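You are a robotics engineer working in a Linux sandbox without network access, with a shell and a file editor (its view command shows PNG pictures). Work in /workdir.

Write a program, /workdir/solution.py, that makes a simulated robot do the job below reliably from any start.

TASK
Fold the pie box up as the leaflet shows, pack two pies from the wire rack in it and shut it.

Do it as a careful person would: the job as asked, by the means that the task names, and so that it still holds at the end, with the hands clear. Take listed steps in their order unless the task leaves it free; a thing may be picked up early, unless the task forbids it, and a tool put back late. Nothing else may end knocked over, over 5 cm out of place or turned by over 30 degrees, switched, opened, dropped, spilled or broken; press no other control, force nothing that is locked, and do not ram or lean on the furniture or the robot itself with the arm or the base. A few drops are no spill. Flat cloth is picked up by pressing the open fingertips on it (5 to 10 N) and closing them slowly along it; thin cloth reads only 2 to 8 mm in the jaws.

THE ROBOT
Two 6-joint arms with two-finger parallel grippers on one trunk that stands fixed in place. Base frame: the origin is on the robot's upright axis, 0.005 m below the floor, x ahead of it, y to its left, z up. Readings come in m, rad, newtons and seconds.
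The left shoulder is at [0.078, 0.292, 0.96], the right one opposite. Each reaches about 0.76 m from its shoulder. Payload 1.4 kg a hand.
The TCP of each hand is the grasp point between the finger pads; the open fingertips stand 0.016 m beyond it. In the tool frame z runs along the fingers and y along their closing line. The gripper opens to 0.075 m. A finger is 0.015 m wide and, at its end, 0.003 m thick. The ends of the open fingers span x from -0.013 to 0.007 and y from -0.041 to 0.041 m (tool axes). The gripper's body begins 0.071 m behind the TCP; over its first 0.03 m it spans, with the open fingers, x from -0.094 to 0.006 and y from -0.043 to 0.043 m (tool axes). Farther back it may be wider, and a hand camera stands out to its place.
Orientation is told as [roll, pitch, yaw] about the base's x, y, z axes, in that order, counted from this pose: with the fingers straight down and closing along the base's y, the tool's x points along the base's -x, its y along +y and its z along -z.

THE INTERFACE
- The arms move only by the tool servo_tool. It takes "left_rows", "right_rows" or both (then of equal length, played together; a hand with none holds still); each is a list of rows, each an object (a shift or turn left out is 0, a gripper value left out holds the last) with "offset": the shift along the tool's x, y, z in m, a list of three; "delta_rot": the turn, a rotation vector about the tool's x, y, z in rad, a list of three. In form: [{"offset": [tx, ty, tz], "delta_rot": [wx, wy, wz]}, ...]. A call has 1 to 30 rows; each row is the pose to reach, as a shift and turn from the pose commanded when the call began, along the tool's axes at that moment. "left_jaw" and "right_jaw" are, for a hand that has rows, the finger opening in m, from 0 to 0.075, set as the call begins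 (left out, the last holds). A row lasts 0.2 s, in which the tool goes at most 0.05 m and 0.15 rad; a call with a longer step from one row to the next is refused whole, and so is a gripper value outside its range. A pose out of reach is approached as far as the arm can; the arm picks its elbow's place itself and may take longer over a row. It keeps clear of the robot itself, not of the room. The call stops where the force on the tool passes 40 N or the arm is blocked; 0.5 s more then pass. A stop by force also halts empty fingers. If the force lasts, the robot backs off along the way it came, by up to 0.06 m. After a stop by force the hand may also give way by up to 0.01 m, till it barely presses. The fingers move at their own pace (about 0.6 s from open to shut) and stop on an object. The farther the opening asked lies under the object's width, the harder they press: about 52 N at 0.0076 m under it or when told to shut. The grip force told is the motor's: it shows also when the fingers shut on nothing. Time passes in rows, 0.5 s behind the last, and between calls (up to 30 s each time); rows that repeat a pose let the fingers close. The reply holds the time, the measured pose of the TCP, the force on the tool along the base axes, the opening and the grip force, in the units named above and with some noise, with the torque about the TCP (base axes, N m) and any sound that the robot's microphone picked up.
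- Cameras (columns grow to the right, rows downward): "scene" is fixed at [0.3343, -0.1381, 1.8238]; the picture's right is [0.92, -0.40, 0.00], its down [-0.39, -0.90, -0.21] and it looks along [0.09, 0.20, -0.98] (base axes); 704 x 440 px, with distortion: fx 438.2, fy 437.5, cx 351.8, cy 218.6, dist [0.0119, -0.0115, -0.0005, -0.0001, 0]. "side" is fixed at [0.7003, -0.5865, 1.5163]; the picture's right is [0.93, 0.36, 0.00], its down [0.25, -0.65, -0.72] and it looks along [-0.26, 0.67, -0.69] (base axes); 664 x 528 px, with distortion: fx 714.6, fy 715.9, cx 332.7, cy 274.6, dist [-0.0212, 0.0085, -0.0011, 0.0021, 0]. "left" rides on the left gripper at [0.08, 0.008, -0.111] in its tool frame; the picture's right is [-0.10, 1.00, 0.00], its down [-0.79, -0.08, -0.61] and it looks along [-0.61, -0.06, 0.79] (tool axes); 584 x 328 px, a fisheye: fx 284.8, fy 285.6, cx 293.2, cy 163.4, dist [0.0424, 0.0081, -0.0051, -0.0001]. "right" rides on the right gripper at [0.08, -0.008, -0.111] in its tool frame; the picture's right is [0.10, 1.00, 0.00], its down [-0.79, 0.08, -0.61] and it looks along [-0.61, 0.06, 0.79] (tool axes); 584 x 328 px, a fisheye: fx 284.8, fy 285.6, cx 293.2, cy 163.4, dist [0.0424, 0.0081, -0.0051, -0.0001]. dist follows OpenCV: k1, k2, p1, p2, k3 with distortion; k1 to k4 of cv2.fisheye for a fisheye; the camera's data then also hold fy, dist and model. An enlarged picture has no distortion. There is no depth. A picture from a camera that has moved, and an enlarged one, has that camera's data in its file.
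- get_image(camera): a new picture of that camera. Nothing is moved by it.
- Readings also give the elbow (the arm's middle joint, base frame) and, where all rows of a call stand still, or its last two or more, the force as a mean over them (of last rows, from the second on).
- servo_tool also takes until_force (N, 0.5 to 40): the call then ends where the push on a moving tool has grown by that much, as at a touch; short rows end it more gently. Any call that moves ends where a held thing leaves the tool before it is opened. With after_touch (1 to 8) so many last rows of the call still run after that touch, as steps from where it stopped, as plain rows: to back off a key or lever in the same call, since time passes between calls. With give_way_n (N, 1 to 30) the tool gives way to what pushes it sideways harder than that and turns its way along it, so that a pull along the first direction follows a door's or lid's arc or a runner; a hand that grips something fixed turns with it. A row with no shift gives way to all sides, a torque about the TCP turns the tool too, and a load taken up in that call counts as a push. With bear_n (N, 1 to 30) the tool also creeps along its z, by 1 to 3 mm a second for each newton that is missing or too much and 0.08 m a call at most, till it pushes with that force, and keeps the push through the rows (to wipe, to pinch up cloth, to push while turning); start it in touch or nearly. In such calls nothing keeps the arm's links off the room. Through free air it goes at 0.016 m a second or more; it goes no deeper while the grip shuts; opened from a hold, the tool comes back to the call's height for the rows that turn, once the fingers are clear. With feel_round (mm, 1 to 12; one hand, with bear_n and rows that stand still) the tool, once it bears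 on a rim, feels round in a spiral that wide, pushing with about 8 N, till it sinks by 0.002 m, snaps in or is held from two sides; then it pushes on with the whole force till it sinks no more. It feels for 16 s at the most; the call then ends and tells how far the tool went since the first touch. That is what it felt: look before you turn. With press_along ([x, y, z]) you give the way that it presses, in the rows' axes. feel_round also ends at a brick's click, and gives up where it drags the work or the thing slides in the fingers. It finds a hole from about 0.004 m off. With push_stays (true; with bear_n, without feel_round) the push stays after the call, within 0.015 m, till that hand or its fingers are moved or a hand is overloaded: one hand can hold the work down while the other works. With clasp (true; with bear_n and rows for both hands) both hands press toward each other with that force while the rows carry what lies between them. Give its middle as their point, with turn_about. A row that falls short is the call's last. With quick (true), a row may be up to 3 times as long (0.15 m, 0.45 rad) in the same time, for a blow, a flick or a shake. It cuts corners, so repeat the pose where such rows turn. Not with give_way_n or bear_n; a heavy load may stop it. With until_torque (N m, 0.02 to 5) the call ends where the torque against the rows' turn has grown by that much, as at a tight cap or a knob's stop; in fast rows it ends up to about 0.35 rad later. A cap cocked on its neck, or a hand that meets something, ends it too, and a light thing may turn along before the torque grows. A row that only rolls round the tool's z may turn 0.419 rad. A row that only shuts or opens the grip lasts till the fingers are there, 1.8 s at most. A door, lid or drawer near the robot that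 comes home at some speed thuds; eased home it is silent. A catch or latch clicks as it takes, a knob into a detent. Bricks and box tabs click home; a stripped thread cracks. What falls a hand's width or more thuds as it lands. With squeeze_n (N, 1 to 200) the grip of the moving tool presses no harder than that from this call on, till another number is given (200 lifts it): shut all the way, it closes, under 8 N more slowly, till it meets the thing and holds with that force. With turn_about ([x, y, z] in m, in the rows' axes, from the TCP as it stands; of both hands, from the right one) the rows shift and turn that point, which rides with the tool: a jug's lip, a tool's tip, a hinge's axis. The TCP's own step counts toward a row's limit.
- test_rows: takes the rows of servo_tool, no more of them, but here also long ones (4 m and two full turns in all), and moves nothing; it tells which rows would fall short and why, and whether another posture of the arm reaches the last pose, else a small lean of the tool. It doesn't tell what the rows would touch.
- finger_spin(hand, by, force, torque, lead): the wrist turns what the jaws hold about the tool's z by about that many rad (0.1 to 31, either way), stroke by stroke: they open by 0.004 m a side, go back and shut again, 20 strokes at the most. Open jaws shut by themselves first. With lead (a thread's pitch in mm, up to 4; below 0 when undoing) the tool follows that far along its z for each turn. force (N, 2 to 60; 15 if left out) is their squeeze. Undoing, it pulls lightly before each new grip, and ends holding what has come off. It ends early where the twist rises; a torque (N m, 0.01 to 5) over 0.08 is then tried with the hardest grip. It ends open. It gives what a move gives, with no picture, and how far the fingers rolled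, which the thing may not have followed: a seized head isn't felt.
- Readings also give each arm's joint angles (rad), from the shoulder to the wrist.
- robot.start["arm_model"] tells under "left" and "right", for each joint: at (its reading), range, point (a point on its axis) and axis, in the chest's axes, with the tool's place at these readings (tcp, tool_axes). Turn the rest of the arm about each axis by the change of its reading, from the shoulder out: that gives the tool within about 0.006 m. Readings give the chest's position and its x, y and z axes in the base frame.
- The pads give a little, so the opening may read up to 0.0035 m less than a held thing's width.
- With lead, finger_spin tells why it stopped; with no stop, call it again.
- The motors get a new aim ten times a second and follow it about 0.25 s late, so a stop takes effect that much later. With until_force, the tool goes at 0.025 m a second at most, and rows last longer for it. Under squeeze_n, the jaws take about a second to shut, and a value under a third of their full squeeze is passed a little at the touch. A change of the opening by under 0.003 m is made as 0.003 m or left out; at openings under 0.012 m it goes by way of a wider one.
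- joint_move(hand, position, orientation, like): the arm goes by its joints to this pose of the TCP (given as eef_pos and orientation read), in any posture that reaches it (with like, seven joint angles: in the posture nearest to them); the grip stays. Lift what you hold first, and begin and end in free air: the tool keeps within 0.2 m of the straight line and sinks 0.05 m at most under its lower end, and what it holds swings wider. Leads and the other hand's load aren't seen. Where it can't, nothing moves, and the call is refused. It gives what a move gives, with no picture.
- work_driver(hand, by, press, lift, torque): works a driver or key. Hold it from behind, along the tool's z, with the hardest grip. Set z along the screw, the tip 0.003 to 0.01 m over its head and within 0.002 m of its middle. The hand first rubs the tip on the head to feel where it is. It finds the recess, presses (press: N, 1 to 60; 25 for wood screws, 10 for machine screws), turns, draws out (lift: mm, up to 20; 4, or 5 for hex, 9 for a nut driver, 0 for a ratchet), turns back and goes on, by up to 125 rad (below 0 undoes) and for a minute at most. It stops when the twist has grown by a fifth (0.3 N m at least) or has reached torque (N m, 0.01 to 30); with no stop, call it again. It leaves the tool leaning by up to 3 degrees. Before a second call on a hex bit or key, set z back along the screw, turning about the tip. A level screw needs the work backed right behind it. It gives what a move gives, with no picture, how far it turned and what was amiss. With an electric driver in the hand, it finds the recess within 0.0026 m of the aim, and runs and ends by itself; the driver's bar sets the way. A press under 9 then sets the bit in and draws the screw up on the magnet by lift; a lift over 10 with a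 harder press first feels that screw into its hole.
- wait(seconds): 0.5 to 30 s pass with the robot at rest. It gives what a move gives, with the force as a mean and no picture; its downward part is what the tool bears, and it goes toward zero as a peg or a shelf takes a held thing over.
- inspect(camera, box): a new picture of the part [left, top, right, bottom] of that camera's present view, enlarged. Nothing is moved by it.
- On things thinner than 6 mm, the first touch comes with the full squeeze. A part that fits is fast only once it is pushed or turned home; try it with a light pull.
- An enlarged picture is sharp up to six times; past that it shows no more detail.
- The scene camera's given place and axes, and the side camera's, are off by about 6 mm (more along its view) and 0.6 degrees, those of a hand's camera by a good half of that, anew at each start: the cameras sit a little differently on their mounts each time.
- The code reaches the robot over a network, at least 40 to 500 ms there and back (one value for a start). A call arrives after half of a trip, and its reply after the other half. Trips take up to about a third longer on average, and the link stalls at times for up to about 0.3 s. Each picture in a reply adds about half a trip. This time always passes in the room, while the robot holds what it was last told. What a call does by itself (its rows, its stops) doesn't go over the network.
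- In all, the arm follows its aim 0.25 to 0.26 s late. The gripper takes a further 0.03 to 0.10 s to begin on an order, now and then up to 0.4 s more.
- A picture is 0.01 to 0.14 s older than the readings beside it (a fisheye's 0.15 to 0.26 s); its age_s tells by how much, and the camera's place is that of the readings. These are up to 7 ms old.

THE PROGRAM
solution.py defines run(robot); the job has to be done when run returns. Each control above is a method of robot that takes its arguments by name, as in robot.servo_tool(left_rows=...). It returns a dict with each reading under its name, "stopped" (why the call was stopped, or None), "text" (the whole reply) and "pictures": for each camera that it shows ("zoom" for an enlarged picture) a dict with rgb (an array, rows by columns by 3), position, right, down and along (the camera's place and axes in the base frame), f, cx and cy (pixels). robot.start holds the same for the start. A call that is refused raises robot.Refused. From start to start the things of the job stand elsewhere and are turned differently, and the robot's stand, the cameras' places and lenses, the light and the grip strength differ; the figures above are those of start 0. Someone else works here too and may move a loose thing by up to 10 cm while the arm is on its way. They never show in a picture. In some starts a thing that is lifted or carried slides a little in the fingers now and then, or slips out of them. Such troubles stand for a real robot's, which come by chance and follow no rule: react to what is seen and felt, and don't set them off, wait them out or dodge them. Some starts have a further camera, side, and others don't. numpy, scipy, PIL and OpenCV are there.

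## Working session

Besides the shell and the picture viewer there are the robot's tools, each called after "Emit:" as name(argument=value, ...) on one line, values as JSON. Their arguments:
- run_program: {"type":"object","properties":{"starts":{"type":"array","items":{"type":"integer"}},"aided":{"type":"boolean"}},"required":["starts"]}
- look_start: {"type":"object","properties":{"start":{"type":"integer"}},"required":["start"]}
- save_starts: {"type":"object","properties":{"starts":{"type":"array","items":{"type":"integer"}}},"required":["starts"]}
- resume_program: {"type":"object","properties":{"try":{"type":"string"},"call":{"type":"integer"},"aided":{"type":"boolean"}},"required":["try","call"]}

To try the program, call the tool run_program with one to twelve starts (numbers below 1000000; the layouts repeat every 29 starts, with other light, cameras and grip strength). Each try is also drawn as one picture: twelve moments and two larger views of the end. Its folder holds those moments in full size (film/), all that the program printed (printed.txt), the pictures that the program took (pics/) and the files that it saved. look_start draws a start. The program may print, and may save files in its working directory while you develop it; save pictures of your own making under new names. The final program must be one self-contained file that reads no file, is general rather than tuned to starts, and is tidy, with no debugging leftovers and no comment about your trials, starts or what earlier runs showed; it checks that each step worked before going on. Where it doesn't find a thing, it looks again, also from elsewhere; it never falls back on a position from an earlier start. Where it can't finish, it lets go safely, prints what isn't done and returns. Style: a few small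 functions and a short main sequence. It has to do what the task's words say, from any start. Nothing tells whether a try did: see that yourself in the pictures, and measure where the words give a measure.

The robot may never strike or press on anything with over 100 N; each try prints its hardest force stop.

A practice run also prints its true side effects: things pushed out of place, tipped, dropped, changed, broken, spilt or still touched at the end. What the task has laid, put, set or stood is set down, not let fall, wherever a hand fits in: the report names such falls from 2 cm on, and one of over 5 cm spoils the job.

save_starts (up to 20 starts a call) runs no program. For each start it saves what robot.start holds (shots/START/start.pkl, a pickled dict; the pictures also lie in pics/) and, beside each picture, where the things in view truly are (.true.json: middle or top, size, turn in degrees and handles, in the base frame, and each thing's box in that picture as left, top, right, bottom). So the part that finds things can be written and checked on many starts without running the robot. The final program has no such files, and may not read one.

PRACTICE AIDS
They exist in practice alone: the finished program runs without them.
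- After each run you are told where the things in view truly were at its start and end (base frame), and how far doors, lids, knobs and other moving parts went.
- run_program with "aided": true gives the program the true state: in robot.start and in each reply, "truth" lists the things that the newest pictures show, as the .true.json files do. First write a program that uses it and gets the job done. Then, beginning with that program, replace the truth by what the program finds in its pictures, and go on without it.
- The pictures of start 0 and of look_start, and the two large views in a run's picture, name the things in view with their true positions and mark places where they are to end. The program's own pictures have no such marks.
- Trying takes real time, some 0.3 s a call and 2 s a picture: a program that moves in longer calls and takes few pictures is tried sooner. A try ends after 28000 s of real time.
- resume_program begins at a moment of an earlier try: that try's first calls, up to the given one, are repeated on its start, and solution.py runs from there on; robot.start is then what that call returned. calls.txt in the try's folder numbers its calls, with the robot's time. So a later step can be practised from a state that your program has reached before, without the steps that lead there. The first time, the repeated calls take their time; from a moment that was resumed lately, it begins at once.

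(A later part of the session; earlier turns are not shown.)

```bash
cd /workdir && cat s/f_see.py
```

```text
# ---------------------------------------------------------------- seeing

Marks = namedtuple("Marks", "index spots normals")      # edge points, where they show, and the way across the edge there
# What tells a thing from its surroundings: mixes of the logarithms of red, green and blue, and of thin grey lines.
PALE = [(0, 0, 1, 0), (-1, 0, 1, 0)]
BRIGHT = PALE[:1]
WOODEN = [(0, 0.5, 0, 0), (0, 1, -1, 0)]
BAKED = [(0.35, 0.45, -0.42, 0)]
WIRY, STEEL = [(0, 0, 0, 1.5)], [(-1, 0, 1, 0)]
PIE, RACK = (50, 94), (189, 122)


def adjust(misfit, spread):
    """The values, of about this spread, that make the misfits least; gross misfits count little."""
    def costs(values):
        errors = misfit(values * spread)
        return np.r_[errors / (1 + errors ** 2) ** 0.35, values]
    return least_squares(costs, np.zeros(len(spread)), ftol=1e-4, max_nfev=30).x * spread


class View:
    """A picture and where it was taken from; the balls that fill the robot are blotted out."""

    def __init__(self, picture, camera, centres, radii):
        self.picture, self.camera = picture, camera
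        shade = np.log(cv2.GaussianBlur(picture["rgb"].astype(np.float32), (0, 0), 0.7) + 8)
        brush = np.ones([int(picture["f"] / 220) * 2 + 1] * 2)
        self.shade = np.dstack([shade, cv2.dilate(cv2.morphologyEx(shade[..., 2] - shade[..., 0], cv2.MORPH_TOPHAT, brush), brush)])
        for centre, radius in zip(place(inv(camera), centres), radii):
            if centre[2] > 0.3 * norm(centre) and norm(centre) > 1.5 * radius:
                cv2.circle(self.shade, np.int32(pixels(picture, centre)), int(picture["f"] * radius / norm(centre)), (np.nan,) * 4, -1)

    def eye(self):
        return self.camera[:3, 3]

    def spots(self, points):
        return pixels(self.picture, place(inv(self.camera), points))

    def across(self, edges):
        """Where edge points show, and the step of a millimetre out of their faces, in pixels."""
        spots = self.spots(edges[..., 0, :])
        along = unit(self.spots(edges[..., 0, :] + edges[..., 1, :]) - spots)
        scale = self.picture["f"] / norm(edges[..., 0, :] - self.eye(), axis=-1, keepdims=True)
        return spots, along[..., ::-1] * [-1, 1] * scale

    def contrast(self, edges, tints, reach):
        """For each of a batch of outlines, the share of it where both tints are stronger inside than outside."""
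        spots, out = self.across(edges)
        step = (sample(self.shade, spots - reach * out) - sample(self.shade, spots + reach * out)) @ np.transpose(tints)
        return np.nan_to_num(np.clip(step.min(-1) / 0.2, 0, 1), nan=0.15).mean(-1)

    def support(self, edges):
        """For each edge point, how much the picture speaks for or against an edge of pale card there."""
        spots, out = self.across(edges)
        step = (sample(self.shade, spots - 2.2 * unit(out)) - sample(self.shade, spots + 2.2 * unit(out))) @ np.transpose(PALE)
        return np.nan_to_num(np.clip((step / [0.3, 0.18]).max(-1), 0, 1) - 0.2)

    def marks(self, box, reach):
        """The sharpest drop in blue within so many pixels of each edge point that shows."""
        edges = box.edges()
        index = np.flatnonzero(box.shown(self.eye()))
        spots, out = self.across(edges[index])
        normals, ways = unit(out), np.arange(-reach - 1.5, reach + 1.6, 0.25)
        blue = sample(self.shade, spots[:, None] + normals[:, None] * ways[:, None])[..., 2]
        drop = np.nan_to_num(np.exp(blue[:, :-8]) - np.exp(blue[:, 8:])) / np.exp(blue.max(1, keepdims=True))
        peak = drop.argmax(1)
        good = (drop.max(1) > 0.07) & (peak > 0) & (peak < drop.shape[1] - 1)
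        return Marks(index[good], (spots + normals * ways[peak + 4, None])[good], normals[good])

    def misfit(self, marks, edges, camera):
        """By how many pixels the edge points would miss their marks from there."""
        return ((pixels(self.picture, place(inv(camera), edges[marks.index, 0])) - marks.spots) * marks.normals).sum(-1)

    def align(self, box, swing):
        """Correct the camera's place, which may be turned by so many degrees, by how it shows the flat blank."""
        edges = box.edges()
        turns = pose(turn(np.radians(grid(*[np.linspace(-swing, swing, count) for count in (27, 27, 5)]))))
        self.camera = self.camera @ turns[self.contrast(moved(self.camera @ inv(self.camera @ turns) @ box.frame, box.outline()[::3]), PALE, 6).argmax()]
        for reach in (12, 7, 4, 2):
            marks = self.marks(box, reach)
            self.camera = self.camera @ nudge(adjust(lambda twist: self.misfit(marks, edges, self.camera @ nudge(twist)) * 3 / reach,
                                                     np.repeat([10, 0.03], 3)))


def search(views, edges, tints, batches, reach, rise=0):
    """The frame, among batches of them and then round the best, in which an outline shows best, and how well."""
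    def scores(frames):
        return np.mean([view.contrast(moved(frames, edges), tints, reach) for view in views], 0)
    frames = np.array([batch[scores(batch).argmax()] for batch in batches])
    for step in (reach / 2, reach / 4, reach / 6):
        frame, reach = frames[scores(frames).argmax()], max(2 * step, 1.5)
        steps = grid(*[range(-3, 4)] * 3, range(-rise, rise + 1)) * step
        frames = pose(turn(steps[:, :1] * [0, 0, 1 / norm(edges[:, 0], axis=1).max()]) @ frame[:3, :3], frame[:3, 3] + steps[:, 1:])
    return frames[scores(frames).argmax()], scores(frames).max()


def oblong(length, width):
    return np.multiply([(-1, -1), (1, -1), (1, 1), (-1, 1)], (length / 2, width / 2))


def straight(length):
    """An edge along y, with its thing on the high side of x."""
    return np.array([((0, y, 0), (0, -1, 0)) for y in np.linspace(-length / 2, length / 2, 50)])


def find_brink(views, box):
    """The table's edge between the robot and the box."""
    return search(views, straight(1300), WOODEN, (pose(rz(angle), box[:3, 3]) @ pose(at=grid(range(-450, -60, 8), [0], [0]))
                                                  for angle in range(-70, 71)), 30)


def find_leaflet(views, box, brink):
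    """The lower edge of the leaflet that stands behind the box."""
    places = place(pose(brink[:3, :3], box[:3, 3]), grid(range(150, 420, 6), range(-300, 301, 15), [0]))
    return search(views, rim(np.add(oblong(120, 410), (60, 0)), 10)[np.r_[:12, 53:106]], PALE, (pose(rz(angle) @ brink[:3, :3], places) for angle in range(-30, 31, 2)), 9)


def patch(frame, shift, step=5):
    return place(frame, grid(*[np.arange(-shift, shift + 1, step)] * 2, [0]))


def nearby(frame, shift, step, angles):
    return (pose(rz(angle) @ frame[:3, :3], patch(frame, shift, step)) for angle in angles)


def find_rack(view, frame, shift):
    """The rack's patch of wires, then its bright frame."""
    frame, _ = search([view], rim(oblong(*RACK) * 1.05, 14), WIRY, nearby(frame, shift, 9, range(-90, 90, 7)), 9)
    wires = np.concatenate([rim(oblong(*RACK), 9), rim(oblong(*RACK) * [0.965, 0.945], 9) * [[1], [-1]]])
    return search([view], wires, STEEL, nearby(frame, 36, 3, np.arange(-15, 16, 2.5)), 1.8)


def find_pie(view, places):
    edges = rim(oblong(*PIE), 10)
    frame, seen = search([view], edges, BAKED, (pose(rz(angle), places) for angle in range(0, 180, 8)), 7)
    return frame, (seen + 2 * view.contrast(moved(frame[None], edges), BAKED, 6)[0]) / 3


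def viewpoint(target, rot, distance, slant=19):
    """A hand whose camera has the target in sight, at that slant from the fingers' direction."""
    return Aim(pose(rot @ DOWN, target) @ pose(at=[distance * sin(slant) - 80, 0, 111 - distance * cos(slant)]), np.zeros(3), 0)


def tour(rig, hand, count=16):
    """Pictures of the blank from many postures of an arm, with its joint angles and gear play at each."""
    arm = rig.arms[hand]

    def aims(spin, tilt, roll, x, distance):
        target = place(rig.box.frame, [x, 0, 0])
        return [viewpoint(target, rz(heading(target - arm.foot)) @ ry(-tilt) @ rx(roll) @ rz(spin), distance)]
    ways = [plan.way for plan in rig.plans(hand, aims, range(-100, 101, 25), (-15, 0, 15, 30, 45), range(-40, 41, 20),
                                           (-140, -60, 20), (250, 310)) if plan.cost < 0.2]
    shots = []
    for way in sorted(map(tuple, np.random.default_rng(0).permutation(ways)[:count])):
        rig.approach(**{hand: aims(*way)[0]})
        rig.wait(0.5)
        shots.append((rig.view(hand), arm.joints, arm.slack))
    return tuple(map(np.array, zip(*shots)))


def calibrate(rig, tours):
    """Find the arms' errors and the blank's place from what the hand cameras saw; gives the share of the edges that fit."""
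    box, arms = rig.box, rig.arms.values()
    edges = box.edges()

    def cameras(values):
        frame = box.frame @ pose(rz(values[-1]), values[-4:-1])
        for arm, error, (_, joints, slack) in zip(arms, ERROR_MEAN + values[:-4].reshape(2, -1), tours):
            yield from box.frame @ inv(frame) @ arm.camera(joints, slack, error)

    def misfit(values):
        return np.concatenate([view.misfit(mark, edges, camera) for view, mark, camera in zip(views, marks, cameras(values))])
    views = [view for seen, *_ in tours for view in seen]
    for view in views:
        view.align(box, 9)
    for noise in (8, 2):
        marks = [view.marks(box, 3) for view in views]
        values = adjust(lambda values: misfit(values) / noise, np.r_[ERROR_SPREAD, ERROR_SPREAD, 12, 12, 15, 0.6])
        for view, camera in zip(views, cameras(values)):
            view.camera = camera
    for arm, error in zip(arms, values[:-4].reshape(2, -1)):
        arm.error = ERROR_MEAN + error
    rig.box = Box(box.frame @ pose(rz(values[-1]), values[-4:-1]))
    return np.mean(np.abs(misfit(values)) < 1.5)


def around(frame, length, width, middle=0):
    return place(frame, grid([middle - length / 2, middle + length / 2], [-width / 2, width / 2], [0, 40]))


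def lookout(rig, hand, target):
    """Joint angles at which a hand looks at the target from its own side, where it hides little from the scene camera."""
    arm, side = rig.arms[hand], 1 if hand == "left" else -1

    def aims(roll, spin, distance):
        return [viewpoint(target + [0, 130 * side, 0], rz(spin) @ rx(-side * roll), distance, 28)]
    plans = rig.plans(hand, aims, (35, 25, 10, -10), (0, 20, -20, 45, -45), (400, 340),
                      dislike=lambda roll, spin, distance: (abs(spin) - roll - distance / 10) / 100)
    return arm.solve(plans[0].aims[0].tool) if plans else arm.rest


def glances(rig, frames, shifts):
    """Views of the table round some places from each camera in turn, and then of a wider part of it."""
    for shift, camera in product(shifts, [*rig.mounts, *HANDS[::-1]]):
        points = np.concatenate([around(frame, 2 * shift + 140, 2 * shift + 140) for frame in frames])
        rig.travel({hand: lookout(rig, hand, points.mean(0)) if hand == camera else arm.rest for hand, arm in rig.arms.items()})
        rig.wait(0.5)
        yield rig.view(camera, points), shift


def spot_box(rig, views=(), rise=0):
    """Search the whole table for the box: in these views together, then from each camera alone."""
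    middle, outline = pose(at=[480, 50, rig.box.frame[2, 3]]), Box(pose(), rig.box.angles).outline()[::4]
    found = []
    for views in chain([views] * bool(views), ([view] for view, _ in glances(rig, [middle], [400]))):
        found.append(search(views, outline, BRIGHT if standing_sides(rig.box) else PALE, nearby(middle, 348, 12, range(0, 360, 4)), 9, rise))
        rep("spot %.2f" % found[-1][1], plain=True)
        if found[-1][1] > 0.36:
            break
    return Box(max(found, key=lambda one: one[1])[0], rig.box.angles)


def look_at_rack(rig):
    for view, shift in glances(rig, [rig.rack], (162, 450)):
        frame, seen = find_rack(view, rig.rack, shift)
        rep("rack %.2f" % seen, plain=True)
        if seen > 0.42:
            rig.rack = frame
            return
    raise Trouble("the rack is not in sight")


def next_pie(rig, view, found):
    """Another pie, or None. Off the rack and the box, it takes a better likeness."""
    usual = np.r_[place(rig.rack, grid(range(-85, 86, 5), range(-50, 51, 5), [10])), patch(rig.box.frame, 55) + [0, 0, 8]]
    for places, least in ((usual, 0.56), (patch(rig.rack, 330) - [0, 0, 4], 0.82)):
        for pie in found:
            places = places[norm(places - pie[:3, 3], axis=1) > 48]
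        pie, seen = find_pie(view, places)
        rep("pie %.2f" % seen, plain=True)
        if seen > least:
            return pie


def look_at_pies(rig):
    look_at_rack(rig)
    found = []
    for view, _ in glances(rig, [rig.rack, rig.box.frame], (60, 300)):
        while (pie := next_pie(rig, view, found)) is not None:
            found.append(pie)
            if len(found) == 2:
                rig.pies = [pie for pie in found if not rig.box.holds(pie)]
                rig.packed = [inv(rig.box.frame) @ pie for pie in found if rig.box.holds(pie)]
                return
    raise Trouble("a pie is not in sight")


def survey(rig):
    """Find the things on the table, and measure the errors of arms and cameras against the flat blank."""
    for _ in range(3):
        rig.approach()
        views = [rig.view(camera) for camera in rig.mounts]
        rig.box = spot_box(rig, views, rise=5)
        frame = rig.box.frame
        rig.brink, _ = find_brink(views, frame)
        rig.leaflet, _ = find_leaflet(views, frame, rig.brink)
        fit = calibrate(rig, [tour(rig, hand) for hand in HANDS])
        rig.approach()
        views = [rig.view(camera, around(frame, 540, 340, -58)) for camera in rig.mounts]
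        rep("calibrated %.2f %s" % (fit, (find_box(views, Box(frame))[0] - frame)[:3, 3]), plain=True)
        if fit > 0.8 and norm((find_box(views, Box(frame))[0] - frame)[:3, 3]) < 10:
            break
    else:
        raise Trouble("the hand cameras do not agree on the blank")
    for camera, view in zip(rig.mounts, views):
        view.align(rig.box, 2)
        rig.mounts[camera] = view.camera @ inv(camera_pose(view.picture))
    rig.seen, rig.rack = rig.box, rig.brink @ pose(at=[250, -280, rig.box.frame[2, 3] - frame[2, 3] + 10])
    look_at_pies(rig)
    rig.rack_home = rig.rack


def box_views(rig):
    rig.travel({hand: lookout(rig, hand, place(rig.box.frame, [-35, 0, 20])) for hand in HANDS}, left=0, right=0)
    rig.wait(0.5)
    return [rig.view(camera, surroundings(rig.box, 40)) for camera in ("scene", *HANDS)]


def surroundings(box, margin):
    return np.concatenate([box.edges()[::10, 0] + step for step in grid([-margin, margin], [-margin, margin], [0])])


def find_box(views, box, shift=120):
    """The place near its last one where a box of this shape shows best, and how well."""
    frames = nearby(box.frame, shift, 5, range(-shift // 4, shift // 4 + 1, 3))
    return search(views, box.outline(views[0].eye())[::3], BRIGHT, frames, 5)


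def find_angles(views, box, names, step, last):
    """The angles of some creases that the pictures support best, by edges of their own; in doubt, the expected ones."""
    expected = [box.angles[name] for name in names]
    angles = grid(*[np.arange(angle % step - last // 4 // step * step, last, step) for angle in expected])
    boxes = box.folded(dict(zip(names, angles.T)))
    edges = boxes.edges()
    moving = norm((edges[0] - edges[-1])[:, 0], axis=-1) > 8
    votes = -(2 + moving.sum() / 40) * np.log1p(norm(angles - expected, axis=1) / 8)
    for view in views:
        others = KDTree(view.spots(np.r_[edges[0, box.shown(view.eye()) & ~moving, 0], place(box.frame, SLOTS)]))
        own = others.query(view.spots(edges[:, moving, 0]))[0] > 4
        votes += (view.support(edges[:, moving]) * boxes.shown(view.eye(), moving) * own).sum(1)
    return box.folded(dict(zip(names, angles[votes.argmax()])))


def refine(views, box, loose, reach):
    """Fit the box's place, its loose creases and the hand cameras' bearings to the edges within so many pixels."""
    def changed(values):
        return (Box(box.frame @ pose(rz(values[2]), [*values[:2], 0]), box.angles).folded(
            {name: box.angles[name] + change for name, change in zip(loose, values[12:])}),
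            [view.camera @ pose(turn(twist)) for view, twist in zip(views, values[3:12].reshape(3, 3))])

    def misfit(values):
        trial, cameras = changed(values)
        edges = trial.edges()
        return np.concatenate([view.misfit(mark, edges, camera) for view, mark, camera in zip(views, marks, cameras)]) * 2 / reach
    marks = [view.marks(box, reach) for view in views]
    box, cameras = changed(adjust(misfit, np.r_[2, 2, 1, [0.0003] * 3, [0.002] * 6, [1.5] * len(loose)]))
    for view, camera in zip(views, cameras):
        view.camera = camera
    return box


def find_folds(views, guesses, loose):
    """The box as the pictures show it, and how well the first of them supports that."""
    (frame, _), box = max(((find_box(views[:1], guess), guess) for guess in guesses), key=lambda found: found[0][1])
    box = Box(frame, box.angles)
    if loose == LID:
        box = find_angles(views, box, LID[:2], 3, 96)
    for name in loose:
        box = find_angles(views, box, [name], 1.5, 150)
    for reach in (4, 2.5):
        box = refine(views, box, loose, reach)
    return box, views[0].support(box.edges()[None, box.shown(views[0].eye())]).mean()


def look_at_box(rig):
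    """Find the box again after a step, whether that worked or not."""
    for _ in range(4):
        before = rig.box.frame
        box, seen = find_folds(box_views(rig), [rig.box, Box(before, rig.seen.angles)], rig.loose)
        rep("look", box=box, seen=seen)
        rig.box = box if seen > 0.22 else spot_box(rig)
        if seen > 0.22 and norm((box.frame - before)[:3, 3]) < 30:
            rig.seen = box
            return
    raise Trouble("the box can't be made out")


def come_to_box(rig, **aims):
    """Bring the hands to these aims and make sure that the box still lies where it was seen."""
    rig.approach(**aims)
    views = [rig.view(camera, surroundings(rig.box, 90)) for camera in ("scene", list(aims)[-1])]
    (frame, seen), (_, here) = find_box(views, rig.box), find_box(views, rig.box, 0)
    rep("check %.2f %.2f %.0f" % (here, seen, norm((frame - rig.box.frame)[:3, 3])), plain=True)
    if seen > here + 0.12:
        raise Trouble("the box has been moved")
```

```bash
cd /workdir && cat s/g_fold.py
```

```text
# ---------------------------------------------------------------- folding

FLIPS = (1, -1)


def other(hand):
    return HANDS[hand == "left"]


def upright(pitch, *rest):
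    return (pitch / 60) ** 2


def holding_plans(rig, hand, xs):
    """Shut fingers that hold the blank down at a spot."""
    def aims(x, y, spin, roll, pitch):
        spot = place(rig.box.frame, [x, y, 0])
        aim = fingers(pose(rz(heading(spot - rig.arms[hand].foot) + 90 + spin), spot), (0, 0, 0), roll, 0, pitch, 1, -1)
        return [aim, raised(aim, 50)]
    return rig.plans(hand, aims, xs, (-35, 0, 35), (-90, -45, 0, 45, 90), (-35, -18, 0, 18, 35), (0, 15, 30), down=20,
                     dislike=lambda x, y, spin, roll, pitch: (y / 150) ** 2 + (roll ** 2 + pitch ** 2) / 8000
                     + 20 * (place(inv(rig.brink) @ rig.box.frame, [x, y, 0])[0] < 25))


def steadying_plans(rig, hand):
    """Shut fingers that lie on the front wall's top with their slanted edge, leaning away from the lid."""
    def aims(y, spin, lean):
        point = np.array([-14.0, 0, 3.5])
        aim = Aim(rig.box.frame @ pose(rz(spin) @ DOWN @ ry(lean), [65, y, 53]) @ pose(at=-point), point, 0)
        return [aim, raised(aim, 40)]
    return rig.plans(hand, aims, (0, -25, 25), (0, -20, 20, -40, 40), (55, 48), touching=FRONT + EARS, down=20,
                     dislike=lambda y, spin, lean: (y / 80) ** 2 + (spin / 80) ** 2)


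def either(rig, aims_of, *choices, **options):
    return sorted((plan for hand in HANDS for plan in rig.plans(hand, aims_of, *choices, **options)), key=lambda plan: plan.cost)


def hold_down(rig, plan, start, along=0, down=20):
    """One hand holds the box down while the other gets ready."""
    come_to_box(rig, **{other(plan.hand): start, plan.hand: raised(plan.aims[0], 12)})
    rig.press(plan.hand, plan.aims[0], (along, 0, -down))


def ease_off(rig, plan):
    rig.move(plan.hand, plan.aims[0], plan.aims[0], raised(plan.aims[0], 15))


def lift_edge(rig, hand, aim, edge, roll):
    """One fingertip holds the flat card down; the other is squeezed against the edge and lifts it as the hand rolls."""
    rig.press(hand, aim(0, 0, -2.6, 72), (0, 0, -20), beside=aim(-2, 10, -2.6, 75))
    rig.grip(hand, 0, squeeze=8)
    rig.move(hand, *[aim(1 + 8 * part, 0, roll * part, 70.5 - 8 * part) for part in np.linspace(0, 1, 9)],
             push=(0, 0, -20), jaw=0, squeeze=16)
    rep("lifted", hand)
    rig.move(hand, *[aim(9, 3, roll - 2, rig.arms[hand].jaw)] * 2)
    rig.move(hand, aim(3, 10, roll - 7, 66), aim(0, 12, 0, 72), jaw=75)


def bend_edge(rig, hand, aim, edge, roll):
    """Span the panel from its crease to its edge and roll the hand."""
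    rig.press(hand, aim(0, 0, -2.6, edge + 12), (0, 0, -11), beside=aim(-3, 10, -2.6, edge + 18))
    rig.move(hand, aim(3, 0, roll, rig.grip(hand, 0, squeeze=13)), push=(0, 0, -8), swing=0.08)
    rig.wait(2)
    rep("bent", hand)
    width = rig.arms[hand].jaw
    eased = max(0.62 * roll - 11 - 0.38 * np.degrees(np.arccos(min(width / 51, 1))), 0)
    rig.move(hand, aim(3, 1, eased, width))
    rig.move(hand, *[aim(width / 3 - 20, 8, eased, 60 + width / 4)] * 2, aim(width / 2 - 25, 12, 0, 75), jaw=75)


def overbend(rig, hand, aim, edge, roll):
    """One fingertip holds the card down inside while the other closes and pushes the panel far over."""
    rig.press(hand, aim(-2, 0, -2.6, 72), (0, 0, -16), beside=aim(0, 10, -2.6, 75))
    for width, inward in zip((64, 58, 52, 46, 40, 35, 30, 26), (0, 0, 0, 0, 0, 3, 6, 8)):
        rig.move(hand, aim(-inward, 0, roll, width), push=(0, 0, -22 - inward / 4), jaw=width, swing=0.07)
        rep("over", hand)
    rig.wait(6)
    rep("bent", hand)
    for width in (38, 50, 62, 75):
        rig.move(hand, aim(0, 0, roll, width), push=(0, 0, -14), jaw=width)
    rig.move(hand, aim(4, 10, 0, 75))


def crease(rig, name):
    """Bend a panel of the lying blank a stage farther toward upright, with one hand."""
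    hinge, length, angle = rig.box.hinge(name), rig.box.length(name), rig.box.angles[name]
    edge = length * cos(angle) + CARD * sin(angle)
    if angle < 7:
        stroke, foot, widths, rolls, after = lift_edge, edge - 71.3, (75, 60), [22.5], 10
    elif angle < 60:
        stroke, foot, widths, rolls, after = bend_edge, -5, (edge + 18, edge / 3), [48, 38, 28], min(angle + 24, 68)
    else:
        stroke, foot, widths, rolls, after = overbend, max(-length - 10, edge - 69), (75, 8), [33], 87

    def aim(x, z, roll, width, *way):
        return fingers(hinge, (foot + x, 0, z), roll, width, *way or plan.way[1:], -1)

    def aims(roll, *way):
        return [aim(0, z, -3, widths[0], *way) for z in (15, 0)] + [aim(0, 0, roll, width, *way) for width in widths]
    cost, plan = best([either(rig, aims, rolls, (0, -10, 10, 20, -20), FLIPS, touching=(name,), down=22,
                              dislike=lambda roll, pitch, flip: (rolls[0] - roll) / 12 + abs(pitch) / 20)])
    yield cost
    come_to_box(rig, **{plan.hand: plan.aims[0]})
    stroke(rig, plan.hand, aim, edge, plan.way[0])
    rig.box = rig.box.folded({name: after})


def sprung(angle):
    """The angle that a crease keeps after it was held at this one."""
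    return 0.63 * (angle - 14)


def pinch(box, name, grip, askew=0, width=3):
    """Jaws on the two faces of a panel.

    A grip tells how far from the crease and along it the fingers end, from which side they come, and which way round.
    """
    angle, (radius, along, side, flip) = box.angles[name], grip
    return fingers(box.hinge(name), (radius * cos(angle), along, radius * sin(angle)), angle + askew - 90, width, side * flip, flip)


def drag(rig, frame, goal, spots, widths=(0,), touching=()):
    """Bear on a lying thing among these spots of it and slide it over the table.

    It swings the less, the wider the fingertips stand and the nearer they are to the line along which its middle goes.
    """
    way = unit((goal - frame)[:3, 3])

    def start(hand, spot, width, spin, pitch):
        spot = place(frame, spot)
        return fingers(pose(rz(heading(spot - rig.arms[hand].foot) + 90 + spin), spot), (0, 0, 0), 0, width, pitch, 1)

    def aims(*grip):
        aim = start(*grip)
        return [aim._replace(tool=tool) for tool in steps @ aim.tool]

    def dislike(hand, spot, width, spin, pitch):
        tips = place(inv(frame) @ start(hand, spot, width, spin, 0).tool, grid([0], [-width / 2, width / 2], [TIP]))
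        beyond = np.max(np.abs(tips) - np.abs(spots).max(0))
        return 20 * (beyond > 5) + (np.cross(frame[:3, :3] @ spot, way)[2] / (12 + width)) ** 2 + upright(pitch) + abs(spin) / 300 - width / 100
    steps = np.array(through([frame, goal], 50, 0.2)) @ inv(frame)
    _, plan = best(*([rig.plans(hand, aims, [hand], spots, widths, range(-90, 91, 18), range(0, 61, 10), touching=touching, down=12,
                                dislike=dislike)] for hand in HANDS))
    hand, (first, *later, last), push = plan.hand, plan.aims, (4.5 * way - [0, 0, 10]) @ rig.box.frame[:3, :3]
    come_to_box(rig, **{hand: raised(first, 25)})
    rig.press(hand, first, (0, 0, -10))
    rig.move(hand, first, first, push=push)
    rig.move(hand, *later, last, last, push=push, step=8)
    rep("dragged", hand, snap=True)
    rig.move(hand, last, last, last)
    rig.move(hand, raised(last, 25))


def standing_sides(box):
    return [name for name in SIDES if box.angles[name] > 55]


def lead_box(rig, boxes, sides):
    """Take the box by one of these sides and lead it through these states.

    That sets the side upright: a little inward while the front wall has to pass it, then a little outward for the wings.
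    """
    def aims(name, *grip):
        angle = 86 if rig.loose == LID else min(rig.box.angles[name] + 15, 92)
        steps = [pinch(box.folded({name: angle}), name, (20, *grip)) for box in boxes]
        return [drawn_back(steps[0], 50)._replace(width=34), *steps, drawn_back(steps[-1], 50)]
    cost, plan = best([either(rig, aims, sides, (0, -20, 20), (0, 15, -15, 30, -30, 40, -40), FLIPS,
                              touching=SIDES, boxes=boxes[:1] + boxes + boxes[-1:])])
    yield cost
    back, *steps, away = plan.aims
    come_to_box(rig, **{plan.hand: back})
    rig.move(plan.hand, steps[0])
    rig.take(plan.hand)
    rig.move(plan.hand, *[raised(aim, 2) for aim in steps], steps[-1], step=10, swing=0.05)
    rep("led", plan.hand)
    rig.box = boxes[-1]
    rig.grip(plan.hand, 25)
    rig.move(plan.hand, away)


def square_side(rig, name):
    return lead_box(rig, [rig.box], [name])


def shift_box(rig, frame):
    return lead_box(rig, [Box(one, rig.box.angles) for one in through([rig.box.frame, frame], 40, 0.2)], standing_sides(rig.box))


def tip_box(rig, name, end):
    """Tip the box over a wall's crease and back, so that the table folds that wall. The lying card needs room to slide."""
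    hinge, angles = rig.box.hinge(name), np.linspace(0, end, round(end / 14))
    boxes = [Box(hinge @ pose(ry(angle)) @ inv(hinge) @ rig.box.frame, {**rig.box.angles, name: max(angle, sprung(end) - 5)})
             for angle in [*angles, end, end, *angles[::-1]]]
    for cost in lead_box(rig, boxes, SIDES):
        yield cost + np.exp(4 - clearance(rig.box.edges()[:, 0], 0, rig.obstacles()) / 6)


def turn_panel(rig, name, ends, grips, touching=()):
    """Take a panel by its faces and turn it about its crease while the other hand holds the box down.

    Jaws that start askew turn the panel as they shut, which spares the wrist some of the turn.
    """
    box, start = rig.box, rig.box.angles[name]
    spots = [-30, 0, 30] + [-200, -150, -95] * int(box.angles["back wall"] < 6) + [95, 160] * int(box.angles["front wall"] < 6)

    def aims(end, grip, askew, count=5):
        ready = pinch(box, name, grip, askew, 34 + 0.8 * askew)
        return [drawn_back(ready, 45), ready] + [pinch(box.folded({name: angle}), name, grip)
                                                 for angle in np.linspace(start + askew, end, count)]

    def dislike(end, grip, askew):
        return ends.index(end) * 0.7 + grips.index(grip) / len(grips) / 3 + askew / 100
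    works = [rig.plans(hand, aims, ends, grips, (0, 25, 45), touching=(name, *touching), dislike=dislike) for hand in HANDS]
    cost, work, hold = best(*((work, steadying_plans(rig, other(hand)) if rig.packed else holding_plans(rig, other(hand), spots))
                              for hand, work in zip(HANDS, works) if work))
    yield cost
    (end, grip, askew), (back, ready, taken, *turned) = work.way, aims(*work.way, 10)
    hold_down(rig, hold, back, down=16)
    rig.move(work.hand, ready)
    rep("ready", work.hand, snap=True)
    rig.move(work.hand, taken, step=8, jaw=20 + askew / 4)
    rig.take(work.hand)
    rig.move(work.hand, *turned, swing=0.13)
    rig.wait(14 if name in WINGS else 3)      # the longer a crease is held, the less it springs back
    rep("turned", work.hand, snap=True)
    rig.box = box.folded({name: sprung(end)})
    eased = [pinch(box.folded({name: angle}), name, grip) for angle in np.linspace(end, max(sprung(end), start + askew), 9)]
    rig.move(work.hand, *eased, swing=0.14)
    rig.grip(work.hand, 18)
    rig.move(work.hand, drawn_back(eased[-1], 45))
    ease_off(rig, hold)


def fold_in(rig, name):
    """Fold an ear or a wing so far over that it stays square; where the wrist can't turn that far, part of the way.

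    Fingers whose wide side faces the crease have to lean away from it, and on a wing they would meet the flap.
    """
    up = int(np.sign(rig.box.hinge(name)[2, 1]))
    radius, along, last, touching = (46, 3, 160, ()) if name in EARS else (34, 8, 156, LID[1:3])
    sides = [(side, up) for side in (90, 80, 100, 70, 110, 60)] + [(side, -up) for side in (75, 65, 85, 55) if name in EARS]
    return turn_panel(rig, name, [last] + [end for end in (135, 105) if sprung(end) > rig.box.angles[name] + 15],
                      [(radius, along * up, side * up, flip) for side, flip in sides], touching)


def fold_flap(rig):
    """The flap is left springy, so that it clamps the shut lid."""
    return turn_panel(rig, "flap", [104], list(product([20], [0], (0, 20, -20, 40, -40, 60, -60), FLIPS)))


# The upper fingertip (x, z), the hand's roll and its opening, from the front wall's crease.
ROLL_UP = [(120, 22, -35, 0), (90, 22, -40, 0), (76, 52, -45, 15), (57, 73, -45, 30), (34, 86, -45, 44), (12, 90, -45, 44),
           (-3, 90, -43, 44), (-13, 83, -41, 44), (-17, 72, -39, 44), (-18, 62, -37, 44), (-18, 55, -36, 48),
           (-19, 50, -35, 48), (-20, 49, -35, 48), (-26, 53, -33, 54), (-33, 54, -30, 60), (-39, 52, -25, 66)]
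ROLL_IN = [(-41, 46, -19, 66), (-41, 40, -13, 66), (-39, 33, -7, 66), (-36, 27, -3, 62), (-33, 21, 0, 57), (-29, 16, 0, 51),
           (-26, 14, 0, 45)]


def clinch(rig, hand, aim):
    """Hard pinches walk the inner wall's tabs to the slots; a light pinch then strokes them down into them."""
    for _ in range(7):
        rig.move(hand, aim, jaw=28)
        rig.move(hand, *[aim] * 6, jaw=0)
        if rig.arms[hand].jaw < 12:
            break
        rep("repinch", hand)
    else:
        raise Trouble("the front wall does not close")
    rep("pinch", hand)
    rig.grip(hand, 0, squeeze=10)
    rig.move(hand, *[aim] * 12, push=(0, 0, -19))
    rep("stroked", hand)
    rig.move(hand, *[aim] * 3)
    rig.grip(hand, 75)


def roll_front(rig):
    """A finger rolls the front wall up and the inner wall over the ears."""
    def aims(path, *way):
        return [fingers(rig.box.hinge("front wall"), (x, 0, z), roll, width, *way, -1) for x, z, roll, width in path]
    works = rig.plans("right", lambda *way: aims((ROLL_UP + ROLL_IN)[1::3], *way), (-10, 0, 10, 20, 30), FLIPS,
                      touching=FRONT + EARS[:2], dislike=upright)
    cost, work, hold = best([works, works and holding_plans(rig, "left", (-45, -32, -20))])
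    yield cost
    steps = aims(ROLL_UP, *work.way)
    hold_down(rig, hold, drawn_back(steps[0], 25), down=19)
    rig.force(10, right=steps)
    rig.force(18, right=aims(ROLL_IN, *work.way))
    clinch(rig, "right", *aims([(-8, 16, 0, 10)], *work.way))
    rig.box = rig.box.folded(dict(zip(FRONT, (90, 80, 100))))
    ease_off(rig, hold)


def press_tabs(rig):
    """Close the double wall if its tabs have not clicked yet, then press on its top over each of them."""
    def aims(spin, lean, flip):
        wall = rig.box.hinge("front wall") @ pose(at=[-3.2, 0, 0])
        return [fingers(wall, (0, 0, 16), 0, 70, lean, flip)] + [
            fingers(wall @ pose(rz(spin), [0, y, 52]), (0, 0, 0), 0, 0, 0, flip) for y in (-40, 40)]
    cost, plan = best([either(rig, aims, (90, -90, 50, -50), (0, -15, 15), FLIPS, touching=FRONT + EARS, down=22,
                              dislike=lambda spin, lean, flip: upright(lean) - abs(spin) / 90 + 1)])
    yield cost
    low, *tops = plan.aims
    if rig.clicks < 2:
        come_to_box(rig, **{plan.hand: low})
        clinch(rig, plan.hand, low)
    come_to_box(rig, **{plan.hand: raised(tops[0], 15)})
    for aim in tops:
        rig.press(plan.hand, aim, (0, 0, -12))
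        rig.move(plan.hand, aim, aim, push=(0, 0, -22))
        rep("tab", plan.hand)
        rig.move(plan.hand, aim, aim, raised(aim, 15))
    if rig.clicks > 1:
        rig.box = rig.seen = rig.box.folded(dict.fromkeys(FRONT + SIDES + EARS[:2], 90))
        rig.loose = LID


def behind(box, wall, name, radius, gap=CARD + 1):
    """A spot on the outer face of a panel, so far from its crease, as seen from the crease of a wall."""
    return place(inv(box.hinge(wall)) @ box.hinge(name) @ pose(ry(-box.angles[name])), [radius, 0, -gap])


def lid_pushers(box, *way):
    """One finger lifts the lid's end and bends the lid over; the other comes to lie behind the back wall."""
    hinge, sag, aims = box.hinge("back wall"), box.angles["lid"], []
    swing = list(zip(np.linspace(box.angles["back wall"] - 6, 91, 7), [sag] * 7, np.multiply([115, 115, 107, 92, 74, 62, 62], sag < 25)))
    swing += [(91, sag, radius) for radius in (20, 40) if sag >= 25] + [(91, lid, 62) for lid in np.arange(56, min(sag + 6, 55), -8)[::-1]]
    for wall, lid, radius in swing:
        bent = box.folded({"back wall": wall, "lid": lid})
        upper = behind(bent, "back wall", "lid", radius)
        span = (behind(bent, "back wall", "back wall", 38, 0) - upper)[::2]
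        aims.append(fingers(hinge, upper, max(heading(span), -25 - 0.55 * wall, -62), min(norm(span), np.clip(2 * wall - 90, 0, 74)), *way, -1))
    overhang = place(inv(hinge), box.edges()[:, 0])[:, 0].max() - place(inv(hinge) @ aims[0].tool, aims[0].point)[0]
    return [aims[0]._replace(tool=pose(at=hinge[:3, 0] * (overhang + 22)) @ aims[0].tool), *aims]


def flap_tuckers(box, *way):
    """One finger bends the flap in behind the front wall; the other takes the lid down."""
    def spot(name, radius, lid, flap=90):
        return behind(box.folded({"back wall": 90, "lid": lid, "flap": flap}), "front wall", name, radius)
    hinge = box.hinge("front wall")
    bent = (64, 112, 30, -26)       # the angles of lid and flap, the finger's distance from the flap's crease, the hand's roll
    tuck = [*np.linspace((52, box.angles["flap"], 35, -30), bent, 8), *np.linspace(bent, (81, 106, 13, -13), 8)]
    return ([fingers(hinge, spot("flap", radius, lid, flap), roll, 40, *way, 1) for lid, flap, radius, roll in tuck]
            + [fingers(hinge, spot("lid", 90, lid), -13, 70, *way, -1) for lid in (84, 87, 90, 93)])


def shut_lid(rig):
    """The left hand brings the lid over while the right holds the box, then backs it while the right tucks it in."""
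    box, leans = rig.box, range(-45, 46, 15)
    cost, left, right = best([
        rig.plans("left", lambda *way: lid_pushers(box, *way), leans, FLIPS, touching=LID + EARS, dislike=upright),
        rig.plans("right", lambda *way: flap_tuckers(box, *way), leans, FLIPS, touching=FRONT + EARS + LID, down=8, dislike=upright)])
    more, _, hold = best([[left], steadying_plans(rig, "right")])
    yield max(cost, more)
    (below, *steps), tucks = left.aims, right.aims
    hold_down(rig, hold, below, along=-5, down=18)
    rig.box = rig.seen = box.folded({"back wall": sprung(91), "lid": sprung(80)})
    if rig.force(17, left=steps) > 11:
        raise Trouble("the wings do not go in")
    ease_off(rig, hold)
    rig.move("right", drawn_back(raised(hold.aims[0], 15), 70))
    rep("released %s" % (right.way,), "left", snap=True)
    rig.box = box.folded({"back wall": 90, "lid": 50})
    rig.travel({"right": rig.arms["right"].solve(drawn_back(tucks[0], 25).tool)}, right=tucks[0].width)
    rig.force(8, left=steps[-1:] * len(tucks), right=tucks)
    rig.wait(15)
    rep("pressed", "right", snap=True)
    rig.box = box.folded(dict.fromkeys(LID, 89))
    rig.move("right", tucks[-1], raised(tucks[-1], 30), step=5)
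    rig.move("left", drawn_back(steps[-1], 30), step=5)
    rep("up", "left", snap=True)
```

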